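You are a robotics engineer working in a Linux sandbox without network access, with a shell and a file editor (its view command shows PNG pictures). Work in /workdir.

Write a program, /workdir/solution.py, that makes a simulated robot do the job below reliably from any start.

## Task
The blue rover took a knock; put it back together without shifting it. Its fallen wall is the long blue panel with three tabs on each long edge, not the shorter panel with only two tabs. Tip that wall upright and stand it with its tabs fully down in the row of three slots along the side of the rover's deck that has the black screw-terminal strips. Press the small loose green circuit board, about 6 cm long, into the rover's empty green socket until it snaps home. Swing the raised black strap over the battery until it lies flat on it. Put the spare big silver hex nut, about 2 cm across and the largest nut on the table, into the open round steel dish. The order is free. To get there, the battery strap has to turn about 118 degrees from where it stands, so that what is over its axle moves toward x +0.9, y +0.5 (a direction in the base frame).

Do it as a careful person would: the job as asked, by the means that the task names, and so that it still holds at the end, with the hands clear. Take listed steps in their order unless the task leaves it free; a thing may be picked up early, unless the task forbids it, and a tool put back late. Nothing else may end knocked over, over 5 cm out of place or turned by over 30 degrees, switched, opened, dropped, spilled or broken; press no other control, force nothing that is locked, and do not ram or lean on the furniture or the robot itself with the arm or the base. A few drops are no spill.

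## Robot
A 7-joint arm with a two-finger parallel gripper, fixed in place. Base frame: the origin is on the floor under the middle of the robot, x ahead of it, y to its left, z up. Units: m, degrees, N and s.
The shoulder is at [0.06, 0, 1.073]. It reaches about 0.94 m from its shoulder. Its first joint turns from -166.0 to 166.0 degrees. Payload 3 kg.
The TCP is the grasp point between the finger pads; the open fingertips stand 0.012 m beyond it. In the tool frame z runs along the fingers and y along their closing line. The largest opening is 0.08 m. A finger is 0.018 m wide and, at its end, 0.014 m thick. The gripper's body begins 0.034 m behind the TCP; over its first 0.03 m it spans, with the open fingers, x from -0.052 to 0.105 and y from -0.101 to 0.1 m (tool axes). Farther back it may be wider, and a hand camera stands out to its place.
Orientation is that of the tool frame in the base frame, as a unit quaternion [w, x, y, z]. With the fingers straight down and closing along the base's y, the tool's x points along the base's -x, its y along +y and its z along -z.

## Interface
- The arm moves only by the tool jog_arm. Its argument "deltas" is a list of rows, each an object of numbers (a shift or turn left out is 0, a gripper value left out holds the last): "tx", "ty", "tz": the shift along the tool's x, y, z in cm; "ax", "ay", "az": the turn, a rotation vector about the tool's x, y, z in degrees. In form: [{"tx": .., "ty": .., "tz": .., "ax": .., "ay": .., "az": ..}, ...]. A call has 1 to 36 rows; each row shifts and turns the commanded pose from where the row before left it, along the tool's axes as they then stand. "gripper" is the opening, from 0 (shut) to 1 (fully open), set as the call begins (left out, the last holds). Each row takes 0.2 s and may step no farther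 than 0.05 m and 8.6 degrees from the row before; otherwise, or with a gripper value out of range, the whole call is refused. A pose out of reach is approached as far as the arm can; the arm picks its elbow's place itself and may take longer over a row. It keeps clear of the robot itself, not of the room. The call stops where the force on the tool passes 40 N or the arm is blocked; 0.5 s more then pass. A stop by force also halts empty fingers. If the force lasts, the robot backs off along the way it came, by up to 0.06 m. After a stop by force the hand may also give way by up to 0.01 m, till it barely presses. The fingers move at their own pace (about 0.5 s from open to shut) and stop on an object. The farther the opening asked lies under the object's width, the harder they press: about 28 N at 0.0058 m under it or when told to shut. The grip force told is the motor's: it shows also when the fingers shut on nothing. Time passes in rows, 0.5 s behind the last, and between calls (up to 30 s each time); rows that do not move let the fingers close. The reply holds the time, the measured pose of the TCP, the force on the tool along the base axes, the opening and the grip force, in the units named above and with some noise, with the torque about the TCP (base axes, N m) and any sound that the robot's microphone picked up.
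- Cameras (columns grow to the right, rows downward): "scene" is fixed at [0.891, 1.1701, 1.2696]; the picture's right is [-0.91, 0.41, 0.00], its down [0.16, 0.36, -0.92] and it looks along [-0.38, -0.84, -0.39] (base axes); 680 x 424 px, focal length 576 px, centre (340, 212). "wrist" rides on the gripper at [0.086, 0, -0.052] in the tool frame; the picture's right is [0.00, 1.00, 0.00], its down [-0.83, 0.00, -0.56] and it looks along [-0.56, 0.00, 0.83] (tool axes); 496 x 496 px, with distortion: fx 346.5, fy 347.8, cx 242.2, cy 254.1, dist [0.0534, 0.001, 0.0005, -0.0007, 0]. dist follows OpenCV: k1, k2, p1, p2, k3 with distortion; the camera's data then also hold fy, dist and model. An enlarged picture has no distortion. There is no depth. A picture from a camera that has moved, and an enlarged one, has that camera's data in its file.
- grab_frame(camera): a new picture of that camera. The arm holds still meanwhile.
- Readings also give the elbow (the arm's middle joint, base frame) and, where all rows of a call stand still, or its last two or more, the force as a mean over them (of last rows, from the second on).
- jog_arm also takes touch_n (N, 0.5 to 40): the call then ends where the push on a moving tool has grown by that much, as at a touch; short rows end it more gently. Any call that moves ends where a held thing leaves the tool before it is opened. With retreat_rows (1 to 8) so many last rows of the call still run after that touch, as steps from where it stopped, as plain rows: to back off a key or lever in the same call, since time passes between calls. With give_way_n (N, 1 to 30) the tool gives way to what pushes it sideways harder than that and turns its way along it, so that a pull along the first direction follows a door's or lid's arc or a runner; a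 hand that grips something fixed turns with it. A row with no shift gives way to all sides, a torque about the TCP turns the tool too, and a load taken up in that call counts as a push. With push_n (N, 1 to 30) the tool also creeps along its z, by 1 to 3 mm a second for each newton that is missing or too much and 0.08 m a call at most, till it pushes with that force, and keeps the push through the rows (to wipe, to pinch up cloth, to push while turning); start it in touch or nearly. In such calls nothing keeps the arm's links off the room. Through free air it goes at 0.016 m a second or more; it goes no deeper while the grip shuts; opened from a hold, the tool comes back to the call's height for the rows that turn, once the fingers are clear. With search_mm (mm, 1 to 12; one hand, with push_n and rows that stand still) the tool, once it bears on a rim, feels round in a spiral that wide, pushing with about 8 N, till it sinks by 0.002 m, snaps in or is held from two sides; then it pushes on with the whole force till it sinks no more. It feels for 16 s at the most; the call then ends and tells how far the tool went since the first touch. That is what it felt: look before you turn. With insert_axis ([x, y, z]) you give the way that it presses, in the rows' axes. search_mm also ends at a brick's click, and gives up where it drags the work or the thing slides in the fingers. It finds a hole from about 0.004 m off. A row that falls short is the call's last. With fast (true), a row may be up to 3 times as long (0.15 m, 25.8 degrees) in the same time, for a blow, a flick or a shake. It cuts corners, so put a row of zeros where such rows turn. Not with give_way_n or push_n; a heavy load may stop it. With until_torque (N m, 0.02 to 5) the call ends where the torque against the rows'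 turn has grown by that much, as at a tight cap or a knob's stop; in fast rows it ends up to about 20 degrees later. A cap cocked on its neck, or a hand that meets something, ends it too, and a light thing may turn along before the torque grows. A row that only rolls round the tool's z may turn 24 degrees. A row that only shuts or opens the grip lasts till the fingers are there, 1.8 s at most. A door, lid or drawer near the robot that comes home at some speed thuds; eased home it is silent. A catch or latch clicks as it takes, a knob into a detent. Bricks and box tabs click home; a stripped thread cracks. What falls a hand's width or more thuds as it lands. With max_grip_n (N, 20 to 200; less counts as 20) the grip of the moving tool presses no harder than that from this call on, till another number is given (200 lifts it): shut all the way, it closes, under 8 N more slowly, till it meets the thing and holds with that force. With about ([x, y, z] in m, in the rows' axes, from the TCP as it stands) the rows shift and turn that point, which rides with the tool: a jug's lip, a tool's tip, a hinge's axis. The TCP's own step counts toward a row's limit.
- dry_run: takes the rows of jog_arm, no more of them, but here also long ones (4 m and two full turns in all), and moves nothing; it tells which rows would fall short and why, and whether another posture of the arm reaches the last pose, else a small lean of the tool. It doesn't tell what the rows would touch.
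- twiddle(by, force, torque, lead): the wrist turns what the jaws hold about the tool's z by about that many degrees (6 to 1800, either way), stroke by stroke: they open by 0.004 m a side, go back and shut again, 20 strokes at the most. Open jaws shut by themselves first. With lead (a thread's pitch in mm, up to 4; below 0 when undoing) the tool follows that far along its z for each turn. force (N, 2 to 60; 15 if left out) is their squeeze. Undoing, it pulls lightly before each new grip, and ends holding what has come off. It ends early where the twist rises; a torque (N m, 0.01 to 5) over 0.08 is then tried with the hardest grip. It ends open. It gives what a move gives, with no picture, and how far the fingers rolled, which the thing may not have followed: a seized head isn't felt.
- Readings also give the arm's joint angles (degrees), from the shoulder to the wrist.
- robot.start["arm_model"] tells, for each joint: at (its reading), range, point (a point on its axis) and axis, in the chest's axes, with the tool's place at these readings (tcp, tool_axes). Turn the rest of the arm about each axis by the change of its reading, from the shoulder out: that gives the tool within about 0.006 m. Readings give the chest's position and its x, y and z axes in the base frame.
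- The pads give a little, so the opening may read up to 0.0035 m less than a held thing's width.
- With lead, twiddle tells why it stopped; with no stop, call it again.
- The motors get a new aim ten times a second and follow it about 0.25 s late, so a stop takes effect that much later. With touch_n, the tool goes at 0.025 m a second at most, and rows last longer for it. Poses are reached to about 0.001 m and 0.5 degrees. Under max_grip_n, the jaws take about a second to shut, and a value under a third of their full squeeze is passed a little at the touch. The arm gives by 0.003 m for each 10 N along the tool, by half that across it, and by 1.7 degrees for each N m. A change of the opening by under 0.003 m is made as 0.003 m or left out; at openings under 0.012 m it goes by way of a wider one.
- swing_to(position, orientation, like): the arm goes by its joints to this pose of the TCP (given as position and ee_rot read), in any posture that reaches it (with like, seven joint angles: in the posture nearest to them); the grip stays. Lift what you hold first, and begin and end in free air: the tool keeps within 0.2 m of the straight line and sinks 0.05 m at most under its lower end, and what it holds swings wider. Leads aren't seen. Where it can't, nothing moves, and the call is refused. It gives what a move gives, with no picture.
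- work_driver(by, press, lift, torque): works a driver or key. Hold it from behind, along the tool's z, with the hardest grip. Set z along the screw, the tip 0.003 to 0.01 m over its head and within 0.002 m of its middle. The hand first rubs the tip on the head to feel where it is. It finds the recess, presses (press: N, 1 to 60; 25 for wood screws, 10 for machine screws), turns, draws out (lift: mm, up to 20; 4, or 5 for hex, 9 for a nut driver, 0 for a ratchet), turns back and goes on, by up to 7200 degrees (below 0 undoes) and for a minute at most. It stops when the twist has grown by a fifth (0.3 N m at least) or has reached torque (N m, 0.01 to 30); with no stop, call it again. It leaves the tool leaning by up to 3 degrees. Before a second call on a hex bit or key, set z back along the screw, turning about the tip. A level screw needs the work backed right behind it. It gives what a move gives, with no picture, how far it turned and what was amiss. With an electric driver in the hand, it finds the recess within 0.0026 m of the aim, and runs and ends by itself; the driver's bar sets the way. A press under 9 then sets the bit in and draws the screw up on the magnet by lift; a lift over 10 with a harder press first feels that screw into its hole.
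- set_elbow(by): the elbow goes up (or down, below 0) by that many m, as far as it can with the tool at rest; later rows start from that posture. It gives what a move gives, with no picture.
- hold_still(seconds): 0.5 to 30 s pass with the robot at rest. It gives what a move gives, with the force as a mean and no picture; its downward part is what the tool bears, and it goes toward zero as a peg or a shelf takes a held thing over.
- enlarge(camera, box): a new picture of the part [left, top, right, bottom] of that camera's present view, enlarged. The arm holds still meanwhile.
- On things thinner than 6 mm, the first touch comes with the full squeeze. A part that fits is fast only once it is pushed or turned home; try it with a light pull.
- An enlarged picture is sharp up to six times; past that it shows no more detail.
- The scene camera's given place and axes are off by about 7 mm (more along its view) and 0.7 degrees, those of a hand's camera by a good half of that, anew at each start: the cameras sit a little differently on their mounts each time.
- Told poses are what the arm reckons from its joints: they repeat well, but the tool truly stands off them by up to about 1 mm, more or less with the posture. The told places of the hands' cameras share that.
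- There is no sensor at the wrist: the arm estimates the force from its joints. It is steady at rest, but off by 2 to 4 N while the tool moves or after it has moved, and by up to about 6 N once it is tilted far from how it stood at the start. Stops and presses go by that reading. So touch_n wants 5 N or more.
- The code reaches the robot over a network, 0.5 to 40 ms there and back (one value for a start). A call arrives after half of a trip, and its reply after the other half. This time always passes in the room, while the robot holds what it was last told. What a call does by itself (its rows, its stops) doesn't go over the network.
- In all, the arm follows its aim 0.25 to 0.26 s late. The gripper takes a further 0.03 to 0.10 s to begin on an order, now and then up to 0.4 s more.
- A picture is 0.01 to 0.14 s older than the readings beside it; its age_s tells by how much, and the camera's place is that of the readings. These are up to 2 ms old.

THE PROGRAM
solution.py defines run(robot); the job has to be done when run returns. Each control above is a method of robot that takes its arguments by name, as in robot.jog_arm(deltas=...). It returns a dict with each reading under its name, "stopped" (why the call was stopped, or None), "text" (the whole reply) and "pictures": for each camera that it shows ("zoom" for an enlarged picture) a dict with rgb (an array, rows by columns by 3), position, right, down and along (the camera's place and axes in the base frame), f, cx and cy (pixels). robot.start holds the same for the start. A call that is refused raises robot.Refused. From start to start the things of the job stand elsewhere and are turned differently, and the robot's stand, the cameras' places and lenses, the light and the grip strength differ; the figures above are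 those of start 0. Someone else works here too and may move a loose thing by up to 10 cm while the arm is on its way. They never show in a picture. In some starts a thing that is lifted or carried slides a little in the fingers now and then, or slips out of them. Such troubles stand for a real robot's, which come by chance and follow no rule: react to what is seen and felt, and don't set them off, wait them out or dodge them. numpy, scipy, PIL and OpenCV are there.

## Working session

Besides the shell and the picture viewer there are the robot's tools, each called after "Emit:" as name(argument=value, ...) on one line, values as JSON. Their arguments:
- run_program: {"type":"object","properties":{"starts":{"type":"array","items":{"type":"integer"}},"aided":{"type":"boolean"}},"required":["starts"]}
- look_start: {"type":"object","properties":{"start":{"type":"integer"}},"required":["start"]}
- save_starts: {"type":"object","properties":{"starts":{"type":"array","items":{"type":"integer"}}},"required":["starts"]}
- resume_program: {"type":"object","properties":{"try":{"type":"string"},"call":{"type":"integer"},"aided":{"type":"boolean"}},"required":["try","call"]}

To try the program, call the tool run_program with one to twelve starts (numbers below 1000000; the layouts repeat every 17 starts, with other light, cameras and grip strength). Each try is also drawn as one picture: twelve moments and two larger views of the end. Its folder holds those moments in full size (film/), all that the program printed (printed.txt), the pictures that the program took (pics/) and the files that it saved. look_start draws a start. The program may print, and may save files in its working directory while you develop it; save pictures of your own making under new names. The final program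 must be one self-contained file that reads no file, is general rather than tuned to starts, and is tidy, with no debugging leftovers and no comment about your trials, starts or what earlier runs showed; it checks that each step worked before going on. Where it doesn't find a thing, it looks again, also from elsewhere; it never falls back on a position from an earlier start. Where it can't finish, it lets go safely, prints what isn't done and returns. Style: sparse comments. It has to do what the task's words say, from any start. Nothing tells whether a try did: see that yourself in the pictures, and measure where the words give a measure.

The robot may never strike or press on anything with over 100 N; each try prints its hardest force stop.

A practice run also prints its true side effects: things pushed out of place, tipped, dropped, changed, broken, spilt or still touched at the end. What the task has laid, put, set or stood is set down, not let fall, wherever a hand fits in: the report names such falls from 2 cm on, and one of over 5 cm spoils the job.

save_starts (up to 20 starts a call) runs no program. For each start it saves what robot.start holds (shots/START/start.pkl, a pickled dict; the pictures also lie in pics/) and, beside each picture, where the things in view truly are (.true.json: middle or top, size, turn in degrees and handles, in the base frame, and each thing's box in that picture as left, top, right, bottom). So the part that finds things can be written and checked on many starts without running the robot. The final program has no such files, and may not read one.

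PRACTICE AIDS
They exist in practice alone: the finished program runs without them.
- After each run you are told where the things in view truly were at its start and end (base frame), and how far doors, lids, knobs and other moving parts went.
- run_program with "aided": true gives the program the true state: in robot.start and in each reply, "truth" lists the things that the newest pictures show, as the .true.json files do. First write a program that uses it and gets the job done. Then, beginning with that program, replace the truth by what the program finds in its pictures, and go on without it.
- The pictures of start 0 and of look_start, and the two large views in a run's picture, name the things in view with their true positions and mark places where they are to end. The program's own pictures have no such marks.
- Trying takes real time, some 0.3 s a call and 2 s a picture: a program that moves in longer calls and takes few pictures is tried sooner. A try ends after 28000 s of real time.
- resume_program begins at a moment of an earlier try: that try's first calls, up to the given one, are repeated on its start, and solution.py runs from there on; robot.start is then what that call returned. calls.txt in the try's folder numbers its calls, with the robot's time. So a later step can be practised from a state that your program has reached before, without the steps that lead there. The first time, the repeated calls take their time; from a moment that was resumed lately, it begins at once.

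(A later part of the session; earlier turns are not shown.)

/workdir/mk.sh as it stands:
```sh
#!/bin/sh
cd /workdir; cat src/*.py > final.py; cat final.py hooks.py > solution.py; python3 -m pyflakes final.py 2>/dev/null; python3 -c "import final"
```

Emit:
run_program(starts=[310,306,303,305,301,302])

```text
start 310: the program ran to its end; ended at 552 s after 414 calls; force stops 0; side effects: module was dropped, not set down; picture: runs/066_start310/film.png
truly, at the start (base frame, m): slotted wall panel middle [0.269, 0.447, 0.746], turned -60.0 degrees; far deck slots top [0.508, 0.211, 0.812], turned 120.0 degrees; rover chassis middle [0.574, 0.358, 0.805], turned 120.0 degrees; battery strap middle [0.61, 0.198, 0.88], turned to 120.0 degrees (shut -3.0, open 170.0); nut middle [0.403, 0.544, 0.744], turned 135.0 degrees; steel parts dish middle [0.324, 0.622, 0.752], turned 137.0 degrees; motor nut middle [0.573, 0.17, 0.827], turned 120.0 degrees; motor nut middle [0.595, 0.183, 0.827], turned 120.0 degrees; motor nut middle [0.587, 0.143, 0.827], turned 120.0 degrees; rover battery middle [0.636, 0.236, 0.839], turned 120.0 degrees; motor nut middle [0.611, 0.155, 0.827], turned 120.0 degrees; drive wheel middle [0.555, 0.142, 0.778], turned to 0.0 degrees (shut 0.0, open 360.0); timber stand middle [0.63, 0.251, 0.776], turned 120.0 degrees; controller module middle [0.446, 0.474, 0.742], turned 135.0 degrees; motor nut middle [0.708, 0.245, 0.827], turned 120.0 degrees; motor nut middle [0.724, 0.218, 0.827], turned 120.0 degrees
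truly, at the end (base frame, m): slotted wall panel middle [0.269, 0.447, 0.746], turned -60.0 degrees; far deck slots top [0.508, 0.211, 0.812], turned 120.0 degrees; rover chassis middle [0.575, 0.358, 0.805], turned 120.0 degrees; battery strap middle [0.61, 0.199, 0.88], turned to 120.1 degrees (shut -3.0, open 170.0); nut middle [0.323, 0.62, 0.751], turned 135.0 degrees; steel parts dish middle [0.325, 0.622, 0.752], turned 137.0 degrees; controller module middle [0.64, 0.341, 0.849], turned 120.0 degrees; reverse switch middle [0.588, 0.319, 0.837], slid to 0.0 (shut 0.0, open 0.003); caster nut middle [0.601, 0.354, 0.827], turned 120.0 degrees; light switch middle [0.585, 0.317, 0.837], slid to 0.0 (shut 0.0, open 0.003); test button middle [0.577, 0.333, 0.835], slid to -0.0 (shut 0.0, open 0.001); caster nut middle [0.553, 0.326, 0.827], turned 120.0 degrees; rover battery middle [0.636, 0.236, 0.839], turned 120.0 degrees; motor nut middle [0.732, 0.258, 0.827], turned 120.0 degrees; timber stand middle [0.63, 0.251, 0.776], turned 120.0 degrees; motor nut middle [0.595, 0.183, 0.827], turned 120.0 degrees
truly, parts that move: battery strap turns from -3 (shut) to 170 (open) degrees: 120 at the start, 120 to 120.1 on the way, 120.1 at the end; drive wheel turns from 0 (shut) to 360 (open) degrees: 0 at the start, 0 to 0 on the way, 0 at the end; test button slides from 0 (shut) to 1 (open) mm: -0 at the start, -0 to -0 on the way, -0 at the end; brass wool slides from 0 (shut) to 11 (open) mm: -0 at the start, -0 to -0 on the way, -0 at the end; work lamp switch slides from 0 (shut) to 8 (open) mm: 8 at the start, 8 to 8 on the way, 8 at the end; reverse switch slides from 0 (shut) to 3 (open) mm: 0 at the start, 0 to 0 on the way, 0 at the end; light switch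 slides from 0 (shut) to 3 (open) mm: 0 at the start, 0 to 0 on the way, 0 at the end; glue gun trigger slides from 0 (shut) to 8 (open) mm: -0 at the start, -0 to -0 on the way, -0 at the end
lay_(79,259,1 y-75) T:( 29: the held thing left th; drag(102,209,1 y-126) [press lean-27] lay_(92,248,1 y-123) 
DROP [115. 193.] turn -45: drag(115,194,1 y-168) [press lean-27] drag(113,200,1 y-168) [press lean-27] drag(105,222,1 y-167) [pinch lean-0] lay_(80,281,1 y-167) T:( 14: the held thing left th; drag(112,207,1 y-57) [press lean-27] drag(107,217,1 y-58) [press lean-0] lay_(95,249,1 y-58) 
RESULT None

start 306: the program ran to its end; ended at 494 s after 359 calls; force stops 0; side effects: none; picture: runs/066_start306/film.png
truly, at the start (base frame, m): slotted wall panel middle [0.269, 0.518, 0.746], turned -60.0 degrees; far deck slots top [0.508, 0.282, 0.812], turned 120.0 degrees; rover chassis middle [0.574, 0.429, 0.805], turned 120.0 degrees; battery strap middle [0.61, 0.269, 0.88], turned to 120.0 degrees (shut -3.0, open 170.0); nut middle [0.403, 0.615, 0.744], turned 135.0 degrees; steel parts dish middle [0.322, 0.7, 0.752], turned -138.0 degrees; work lamp switch middle [0.113, 0.585, 0.774], slid to 0.008 (shut 0.0, open 0.008); work lamp plug middle [-0.002, 0.712, 0.782], turned 135.0 degrees; work lamp cord middle [0.077, 0.701, 0.754]; alcohol pad tin middle [0.184, 0.721, 0.749], turned 135.0 degrees
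truly, at the end (base frame, m): slotted wall panel middle [0.269, 0.518, 0.746], turned -60.0 degrees; rover chassis middle [0.574, 0.429, 0.805], turned 120.0 degrees; battery strap middle [0.61, 0.269, 0.88], turned to 120.2 degrees (shut -3.0, open 170.0); nut middle [0.323, 0.7, 0.751], turned 135.0 degrees; steel parts dish middle [0.322, 0.701, 0.752], turned -139.0 degrees; controller module middle [0.64, 0.411, 0.849], turned 120.0 degrees; reverse switch middle [0.588, 0.39, 0.837], slid to 0.0 (shut 0.0, open 0.003); caster nut middle [0.601, 0.425, 0.827], turned 120.0 degrees; light switch middle [0.585, 0.388, 0.837], slid to 0.0 (shut 0.0, open 0.003); test button middle [0.577, 0.404, 0.835], slid to -0.0 (shut 0.0, open 0.001); caster nut middle [0.553, 0.397, 0.827], turned 120.0 degrees; rover battery middle [0.636, 0.307, 0.839], turned 120.0 degrees; motor nut middle [0.732, 0.329, 0.827], turned 120.0 degrees; timber stand middle [0.63, 0.321, 0.776], turned 120.0 degrees; motor nut middle [0.595, 0.254, 0.827], turned 120.0 degrees; drive wheel middle [0.764, 0.33, 0.778], turned to 0.0 degrees (shut 0.0, open 360.0)
truly, parts that move: battery strap turns from -3 (shut) to 170 (open) degrees: 120 at the start, 120 to 120.2 on the way, 120.2 at the end; work lamp switch slides from 0 (shut) to 8 (open) mm: 8 at the start, 8 to 8 on the way, 8 at the end; drive wheel turns from 0 (shut) to 360 (open) degrees: 0 at the start, 0 to 0 on the way, 0 at the end; test button slides from 0 (shut) to 1 (open) mm: -0 at the start, -0 to -0 on the way, -0 at the end; brass wool slides from 0 (shut) to 11 (open) mm: -0 at the start, -0 to -0 on the way, -0 at the end; reverse switch slides from 0 (shut) to 3 (open) mm: 0 at the start, 0 to 0 on the way,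 0 at the end; light switch slides from 0 (shut) to 3 (open) mm: 0 at the start, 0 to 0 on the way, 0 at the end; glue gun trigger slides from 0 (shut) to 8 (open) mm: -0 at the start, -0 to -0 on the way, -0 at the end
lay_(78,258,1 y-75) 
DROP [108. 196.] turn -70: drag(109,197,1 y-145) [press lean-27] drag(96,240,1 y-144) [press lean-0] lay_(87,275,1 y-145) 
DROP [121. 191.] turn 0: drag(120,191,1 y-145) [press lean-27] drag(102,233,1 y-144) [press lean0] lay_(89,273,1 y-142) T:( 4: the held thing left the; lay_(89,273,1 y-142) 
RESULT None

start 303: the program ran to its end; ended at 667 s after 555 calls; force stops 0; side effects: module was dropped, not set down; picture: runs/066_start303/film.png
truly, at the start (base frame, m): slotted wall panel middle [0.198, 0.518, 0.746], turned -60.0 degrees; rover chassis middle [0.504, 0.429, 0.805], turned 120.0 degrees; battery strap middle [0.54, 0.269, 0.88], turned to 120.0 degrees (shut -3.0, open 170.0); nut middle [0.332, 0.615, 0.744], turned 135.0 degrees; steel parts dish middle [0.332, 0.728, 0.752], turned 135.0 degrees; balance board middle [0.59, 0.032, 0.744], turned 135.0 degrees; balance board lead middle [0.624, 0.003, 0.746]; balance wire middle [0.622, 0.156, 0.798]; balance wire middle [0.625, 0.157, 0.799]; start button middle [0.704, 0.013, 0.788], slid to -0.0 (shut 0.0, open 0.002); balance wire middle [0.627, 0.158, 0.798]; balance wire middle [0.63, 0.16, 0.798]; charger mode switch middle [0.733, -0.016, 0.789], slid to 0.0 (shut 0.0, open 0.01); battery power lead middle [0.666, 0.16, 0.799]; battery return lead middle [0.675, 0.166, 0.796]; battery charger middle [0.721, -0.035, 0.762], turned 135.0 degrees
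truly, at the end (base frame, m): slotted wall panel middle [0.198, 0.518, 0.746], turned -60.0 degrees; rover chassis middle [0.504, 0.429, 0.805], turned 120.0 degrees; battery strap middle [0.54, 0.269, 0.88], turned to 120.2 degrees (shut -3.0, open 170.0); nut middle [0.333, 0.728, 0.751], turned 134.0 degrees; steel parts dish middle [0.332, 0.728, 0.752], turned 135.0 degrees; controller module middle [0.57, 0.411, 0.849], turned 120.0 degrees; reverse switch middle [0.517, 0.39, 0.837], slid to 0.0 (shut 0.0, open 0.003); caster nut middle [0.531, 0.425, 0.827], turned 120.0 degrees; light switch middle [0.514, 0.388, 0.837], slid to 0.0 (shut 0.0, open 0.003); test button middle [0.506, 0.404, 0.835], slid to -0.0 (shut 0.0, open 0.001); caster nut middle [0.482, 0.397, 0.827], turned 120.0 degrees; rover battery middle [0.565, 0.307, 0.839], turned 120.0 degrees; motor nut middle [0.661, 0.328, 0.827], turned 120.0 degrees; timber stand middle [0.559, 0.321, 0.776], turned 120.0 degrees; motor nut middle [0.524, 0.254, 0.827], turned 120.0 degrees; drive wheel middle [0.693, 0.33, 0.778], turned to 0.0 degrees (shut 0.0, open 360.0)
truly, parts that move: battery strap turns from -3 (shut) to 170 (open) degrees: 120 at the start, 120 to 120.2 on the way, 120.2 at the end; start button slides from 0 (shut) to 2 (open) mm: -0 at the start, -0 to -0 on the way, -0 at the end; charger mode switch slides from 0 (shut) to 10 (open) mm: 0 at the start, 0 to 0 on the way, 0 at the end; drive wheel turns from 0 (shut) to 360 (open) degrees: 0 at the start, 0 to 0 on the way, 0 at the end; test button slides from 0 (shut) to 1 (open) mm: -0 at the start, -0 to -0 on the way, -0 at the end; brass wool slides from 0 (shut) to 11 (open) mm: -0 at the start, -0 to -0 on the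 way, -0 at the end; work lamp switch slides from 0 (shut) to 8 (open) mm: 8 at the start, 8 to 8 on the way, 8 at the end; glue gun switch slides from 0 (shut) to 8 (open) mm: 0 at the start, 0 to 0 on the way, 0 at the end
lay_(78,257,1 y-75) 
DROP [110. 188.] turn 30: drag(110,188,1 y-45) [press lean-27] drag(106,202,1 y-43) [press lean-27] drag(96,237,1 y-42) [press lean-0] lay_(90,262,1 y-42) 
DROP [112. 208.] turn 75: drag(109,211,1 y43) [press lean-27] drag(93,251,1 y45) [press lean-0] lay_(89,269,1 y45) 
DROP [117. 202.] turn -45: drag(115,202,1 y0) [press lean-27] drag(113,207,1 y-0) [press lean-27] drag(111,214,1 y-0) [press lean-0] drag(104,237,1 y0) [pinch lean0] T:the board is not in the fing; drag(95,237,1 y0) [pinch lean-27] lay_(77,287,1 y0) 
RESULT None

start 305: the program ran to its end; ended at 604 s after 518 calls; force stops 0; side effects: module was dropped, not set down; picture: runs/066_start305/film.png
truly, at the start (base frame, m): slotted wall panel middle [0.198, 0.518, 0.746], turned -60.0 degrees; far deck slots top [0.438, 0.282, 0.812], turned 120.0 degrees; rover chassis middle [0.504, 0.429, 0.805], turned 120.0 degrees; battery strap middle [0.54, 0.269, 0.88], turned to 120.0 degrees (shut -3.0, open 170.0); nut middle [0.332, 0.615, 0.744], turned 135.0 degrees; steel parts dish middle [0.332, 0.728, 0.752], turned 135.0 degrees; controller module middle [0.375, 0.544, 0.742], turned 135.0 degrees; motor nut middle [0.524, 0.254, 0.827], turned 120.0 degrees; rover battery middle [0.565, 0.307, 0.839], turned 120.0 degrees
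truly, at the end (base frame, m): slotted wall panel middle [0.198, 0.518, 0.746], turned -60.0 degrees; rover chassis middle [0.504, 0.429, 0.805], turned 120.0 degrees; battery strap middle [0.539, 0.269, 0.88], turned to 120.2 degrees (shut -3.0, open 170.0); nut middle [0.332, 0.727, 0.751], turned 135.0 degrees; steel parts dish middle [0.332, 0.728, 0.752], turned 135.0 degrees; controller module middle [0.57, 0.411, 0.849], turned 120.0 degrees; reverse switch middle [0.517, 0.39, 0.837], slid to 0.0 (shut 0.0, open 0.003); caster nut middle [0.531, 0.425, 0.827], turned 120.0 degrees; light switch middle [0.514, 0.388, 0.837], slid to 0.0 (shut 0.0, open 0.003); test button middle [0.506, 0.404, 0.835], slid to -0.0 (shut 0.0, open 0.001); caster nut middle [0.482, 0.397, 0.827], turned 120.0 degrees; rover battery middle [0.565, 0.307, 0.839], turned 120.0 degrees; motor nut middle [0.661, 0.328, 0.827], turned 120.0 degrees; timber stand middle [0.559, 0.321, 0.776], turned 120.0 degrees; motor nut middle [0.524, 0.254, 0.827], turned 120.0 degrees; drive wheel middle [0.693, 0.33, 0.778], turned to 0.0 degrees (shut 0.0, open 360.0)
truly, parts that move: battery strap turns from -3 (shut) to 170 (open) degrees: 120 at the start, 120 to 120.2 on the way, 120.2 at the end; drive wheel turns from 0 (shut) to 360 (open) degrees: 0 at the start, 0 to 0 on the way, 0 at the end; test button slides from 0 (shut) to 1 (open) mm: -0 at the start, -0 to -0 on the way, -0 at the end; brass wool slides from 0 (shut) to 11 (open) mm: -0 at the start, -0 to -0 on the way, -0 at the end; work lamp switch slides from 0 (shut) to 8 (open) mm: 8 at the start, 8 to 8 on the way, 8 at the end; glue gun switch slides from 0 (shut) to 8 (open) mm: 0 at the start, 0 to 0 on the way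, 0 at the end; reverse switch slides from 0 (shut) to 3 (open) mm: 0 at the start, 0 to 0 on the way, 0 at the end; light switch slides from 0 (shut) to 3 (open) mm: 0 at the start, 0 to 0 on the way, 0 at the end
lay_(79,258,1 y-75) T:( 16: the held thing left th; drag(82,251,1 y-39) [press lean-0] lay_(83,273,1 y-38) 
DROP [113. 202.] turn 50: drag(115,202,1 y12) [press lean-27] drag(113,208,1 y11) [press lean-27] drag(111,213,1 y11) [press lean-0] drag(100,245,1 y13) [pinch lean-0] T:the board is not in the fing; drag(83,245,1 y15) [pinch lean-27] lay_(78,289,1 y15) 
DROP [115. 199.] turn 30: drag(115,199,1 y45) [press lean-27] drag(105,223,1 y47) [press lean-0] drag(97,255,1 y45) [press lean-0] lay_(89,274,1 y44) 
RESULT None

start 301: the program ran to its end; ended at 455 s after 379 calls; force stops 0; side effects: module was dropped, not set down; picture: runs/066_start301/film.png
truly, at the start (base frame, m): slotted wall panel middle [0.198, 0.447, 0.746], turned -60.0 degrees; far deck slots top [0.438, 0.211, 0.812], turned 120.0 degrees; rover chassis middle [0.504, 0.358, 0.805], turned 120.0 degrees; battery strap middle [0.54, 0.198, 0.88], turned to 120.0 degrees (shut -3.0, open 170.0); nut middle [0.332, 0.544, 0.744], turned 135.0 degrees; steel parts dish middle [0.332, 0.658, 0.752], turned 135.0 degrees; motor nut middle [0.503, 0.17, 0.827], turned 120.0 degrees; motor nut middle [0.524, 0.183, 0.827], turned 120.0 degrees; rover battery middle [0.565, 0.236, 0.839], turned 120.0 degrees; motor nut middle [0.517, 0.143, 0.827], turned 120.0 degrees; motor nut middle [0.54, 0.155, 0.827], turned 120.0 degrees; drive wheel middle [0.484, 0.142, 0.778], turned to 0.0 degrees (shut 0.0, open 360.0); timber stand middle [0.559, 0.251,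 0.776], turned 120.0 degrees; motor nut middle [0.637, 0.245, 0.827], turned 120.0 degrees; motor nut middle [0.653, 0.218, 0.827], turned 120.0 degrees; motor nut middle [0.661, 0.258, 0.827], turned 120.0 degrees
truly, at the end (base frame, m): slotted wall panel middle [0.198, 0.447, 0.746], turned -60.0 degrees; far deck slots top [0.438, 0.211, 0.812], turned 120.0 degrees; rover chassis middle [0.504, 0.358, 0.805], turned 120.0 degrees; battery strap middle [0.54, 0.198, 0.88], turned to 120.2 degrees (shut -3.0, open 170.0); nut middle [0.332, 0.657, 0.751], turned 143.0 degrees; steel parts dish middle [0.332, 0.658, 0.752], turned 135.0 degrees; controller module middle [0.57, 0.341, 0.849], turned 120.0 degrees; reverse switch middle [0.517, 0.319, 0.837], slid to 0.0 (shut 0.0, open 0.003); caster nut middle [0.531, 0.354, 0.827], turned 120.0 degrees; light switch middle [0.514, 0.317, 0.837], slid to 0.0 (shut 0.0, open 0.003); test button middle [0.506, 0.333, 0.835], slid to -0.0 (shut 0.0, open 0.001); caster nut middle [0.482, 0.326, 0.827], turned 120.0 degrees; rover battery middle [0.565, 0.236, 0.839], turned 120.0 degrees; motor nut middle [0.661, 0.258, 0.827], turned 120.0 degrees; timber stand middle [0.559, 0.251, 0.776], turned 120.0 degrees; motor nut middle [0.677, 0.232, 0.827], turned 120.0 degrees
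truly, parts that move: battery strap turns from -3 (shut) to 170 (open) degrees: 120 at the start, 120 to 120.2 on the way, 120.2 at the end; drive wheel turns from 0 (shut) to 360 (open) degrees: 0 at the start, 0 to 0 on the way, 0 at the end; test button slides from 0 (shut) to 1 (open) mm: -0 at the start, -0 to -0 on the way, -0 at the end; work lamp switch slides from 0 (shut) to 8 (open) mm: 8 at the start, 8 to 8 on the way, 8 at the end; brass wool slides from 0 (shut) to 11 (open) mm: -0 at the start, -0 to -0 on the way, -0 at the end; glue gun trigger slides from 0 (shut) to 8 (open) mm: -0 at the start, -0 to -0 on the way, -0 at the end; reverse switch slides from 0 (shut) to 3 (open) mm: 0 at the start, 0 to 0 on the way, 0 at the end; light switch slides from 0 (shut) to 3 (open) mm: 0 at the start, 0 to 0 on the way, 0 at the end
T:the nut has left its place; lay_(78,258,1 y-75) 
DROP [106. 201.] turn 75: drag(107,202,1 y1) [pinch lean-27] lay_(85,263,1 y1) 
DROP [110. 206.] turn 0: drag(109,205,1 y3) [press lean-27] drag(108,207,1 y3) [pinch lean-27] lay_(86,268,1 y3) 
DROP [117. 192.] turn 75: drag(119,193,1 y79) [pinch lean-0] lay_(98,250,1 y90) 
RESULT None

start 302: the program ran to its end; ended at 560 s after 459 calls; force stops 0; side effects: module was dropped, not set down; picture: runs/066_start302/film.png
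truly, at the start (base frame, m): slotted wall panel middle [0.269, 0.518, 0.746], turned -60.0 degrees; far deck slots top [0.508, 0.282, 0.812], turned 120.0 degrees; rover chassis middle [0.574, 0.429, 0.805], turned 120.0 degrees; battery strap middle [0.61, 0.269, 0.88], turned to 120.0 degrees (shut -3.0, open 170.0); nut middle [0.403, 0.615, 0.744], turned 135.0 degrees; steel parts dish middle [0.403, 0.728, 0.752], turned 135.0 degrees; motor nut middle [0.573, 0.241, 0.827], turned 120.0 degrees; motor nut middle [0.595, 0.254, 0.827], turned 120.0 degrees; motor nut middle [0.587, 0.214, 0.827], turned 120.0 degrees; rover battery middle [0.636, 0.307, 0.839], turned 120.0 degrees; motor nut middle [0.611, 0.226, 0.827], turned 120.0 degrees; controller module middle [0.446, 0.544, 0.742], turned 135.0 degrees; drive wheel middle [0.555, 0.212, 0.778], turned to 0.0 degrees (shut 0.0, open 360.0)
truly, at the end (base frame, m): slotted wall panel middle [0.269, 0.518, 0.746], turned -60.0 degrees; far deck slots top [0.508, 0.282, 0.812], turned 120.0 degrees; rover chassis middle [0.574, 0.429, 0.805], turned 120.0 degrees; battery strap middle [0.61, 0.269, 0.88], turned to 120.1 degrees (shut -3.0, open 170.0); nut middle [0.401, 0.725, 0.751], turned 125.0 degrees; steel parts dish middle [0.403, 0.729, 0.752], turned 135.0 degrees; controller module middle [0.64, 0.411, 0.849], turned 121.0 degrees; reverse switch middle [0.588, 0.39, 0.837], slid to 0.0 (shut 0.0, open 0.003); caster nut middle [0.601, 0.425, 0.827], turned 120.0 degrees; light switch middle [0.585, 0.388, 0.837], slid to 0.0 (shut 0.0, open 0.003); test button middle [0.577, 0.404, 0.835], slid to -0.0 (shut 0.0, open 0.001); caster nut middle [0.553, 0.397, 0.827], turned 120.0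 degrees; rover battery middle [0.636, 0.307, 0.839], turned 120.0 degrees; motor nut middle [0.732, 0.329, 0.827], turned 120.0 degrees; timber stand middle [0.63, 0.321, 0.776], turned 120.0 degrees; motor nut middle [0.595, 0.254, 0.827], turned 120.0 degrees
truly, parts that move: battery strap turns from -3 (shut) to 170 (open) degrees: 120 at the start, 120 to 120.1 on the way, 120.1 at the end; drive wheel turns from 0 (shut) to 360 (open) degrees: 0 at the start, 0 to 0 on the way, 0 at the end; test button slides from 0 (shut) to 1 (open) mm: -0 at the start, -0 to -0 on the way, -0 at the end; brass wool slides from 0 (shut) to 11 (open) mm: -0 at the start, -0 to -0 on the way, -0 at the end; glue gun switch slides from 0 (shut) to 8 (open) mm: 0 at the start, 0 to 0 on the way, 0 at the end; glue gun trigger slides from 0 (shut) to 8 (open) mm: -0 at the start, -0 to -0 on the way, -0 at the end; reverse switch slides from 0 (shut) to 3 (open) mm: 0 at the start, 0 to 0 on the way, 0 at the end; light switch slides from 0 (shut) to 3 (open) mm: 0 at the start, 0 to 0 on the way, 0 at the end
lay_(80,258,1 y-75) 
DROP [102. 206.] turn 30: drag(102,207,1 y-45) [press lean-27] drag(98,226,1 y-43) [press lean-0] drag(95,244,1 y-43) [press lean-0] lay_(91,265,1 y-43) 
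DROP [117. 200.] turn 30: drag(115,201,1 y-13) [press lean-27] drag(111,208,1 y-13) [press lean-27] drag(109,214,1 y-14) [pinch lean-0] lay_(85,275,1 y-14) 
DROP [117. 196.] turn -70: drag(117,197,1 y-84) [pinch lean-0] lay_(90,255,1 y-89) 
RESULT None
```

```bash
cd /workdir; ./mk.sh; cp final.py solution.py; cp final.py old/final_v11.py; cp -r src old/src_v11; diff old/final_v10.py solution.py; grep -c "pickle\|open(" solution.py
```

```text
160c160
< STRAP_AXLE = np.array([97.0, -63.0, 28.0])
---
> STRAP_AXLE, HANGING_WIRES = np.array([97.0, -63.0, 28.0]), (172, 195, -50)
197c197,198
< BOARD_WIDTH, SHIELD, SHIELD_WIDTH = 20.6, np.array([-4.5, 0.0, 0.8]), 9.4
---
> BOARD_LENGTH, BOARD_WIDTH = 52.6, 20.6
> SHIELD, SHIELD_WIDTH = np.array([-4.5, 0.0, 0.8]), 9.4
535c536
<                          lattice((-52, 52, 80, 105), (-22, 22), (-34, -70))])
---
>                          lattice((-52, 52, 80, 105), (-22, 22), (-43, -75))])
853c854
<         heights = np.where(self.off_deck(points) < 28, DECK_HEIGHT + fittings, 3)
---
>         heights = np.where(self.off_deck(points) < 23, DECK_HEIGHT + fittings, 3)
1032c1033
<         """Slides it out from beside the deck under the shut fingertips."""
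---
>         """Slides it away from beside the deck, pinched if the fingers fit round it, else under their shut tips."""
1034,1045c1035,1052
<         yaw = bearing(-self.way_out([board.pose.p], HAND_ROOM))
<         tools = [hand(board.pose((x, 0, 0)) + 3 * UP, yaw, lean).nudged(x=0.3 * lean, z=0.15 * lean - FINGERTIP)
<                  for x in (0, 20, -20) for lean in (0, -20)]
<         tool = board.pose @ self.approach(board, [Grasp(tool, 0, 0) for tool in tools], 40)
<         if not arm.feel_to(tool, 6, 6):
<             board.misses += 1
<             raise Trouble('something is in the way at the board')
<         shift = (board.yard.p - board.pose.p) * [1, 1, 0]
<         arm.press(8)
<         arm.move(hand(arm.pose.p + shift, yaw) + (arm.aim.p - arm.pose.p), step=4, push_n=8)
<         board.pose += shift
<         arm.move(arm.aim + 40 * UP, step=10)
---
>         yaw, xs = bearing(-self.way_out([board.pose.p], HAND_ROOM)), (0, 11, -11, 21, -21)
> 
>         def tool(x, lean):
>             return hand(board.pose((x, 0, 0)) + 2 * UP, yaw, lean).nudged(x=8 * np.sign(lean), z=-FINGERTIP)
> 
>         grasps = [Grasp(tool(x, lean), 0, 0) for x in xs for lean in (0, -27)]
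>         for turn, width, holds in ((0, BOARD_WIDTH, xs), (90, BOARD_LENGTH, [0])):
>             square = abs(np.cos(np.radians(board.pose.yaw + turn - yaw))) > 0.92
>             if square and apart(board.pose.p, self.rover(HANGING_WIRES)) > 38 + width / 2:
>                 grasps[:0] = [Grasp(tool(x, lean), width, width + 16) for lean in (0, -27) for x in holds]
>         self.take(board, self.approach(board, grasps, 40), 5.5, give_way_n=5)
>         self.put_down, shift = None, (board.yard.p - board.pose.p) * [1, 1, 0]
>         if board.width:
>             self.carry(arm.aim + 2 * UP)
>         else:
>             arm.press(8)
>         arm.move(arm.aim + shift * min(1, 65 / np.linalg.norm(shift)), step=4)
>         self.let_go()
0
```

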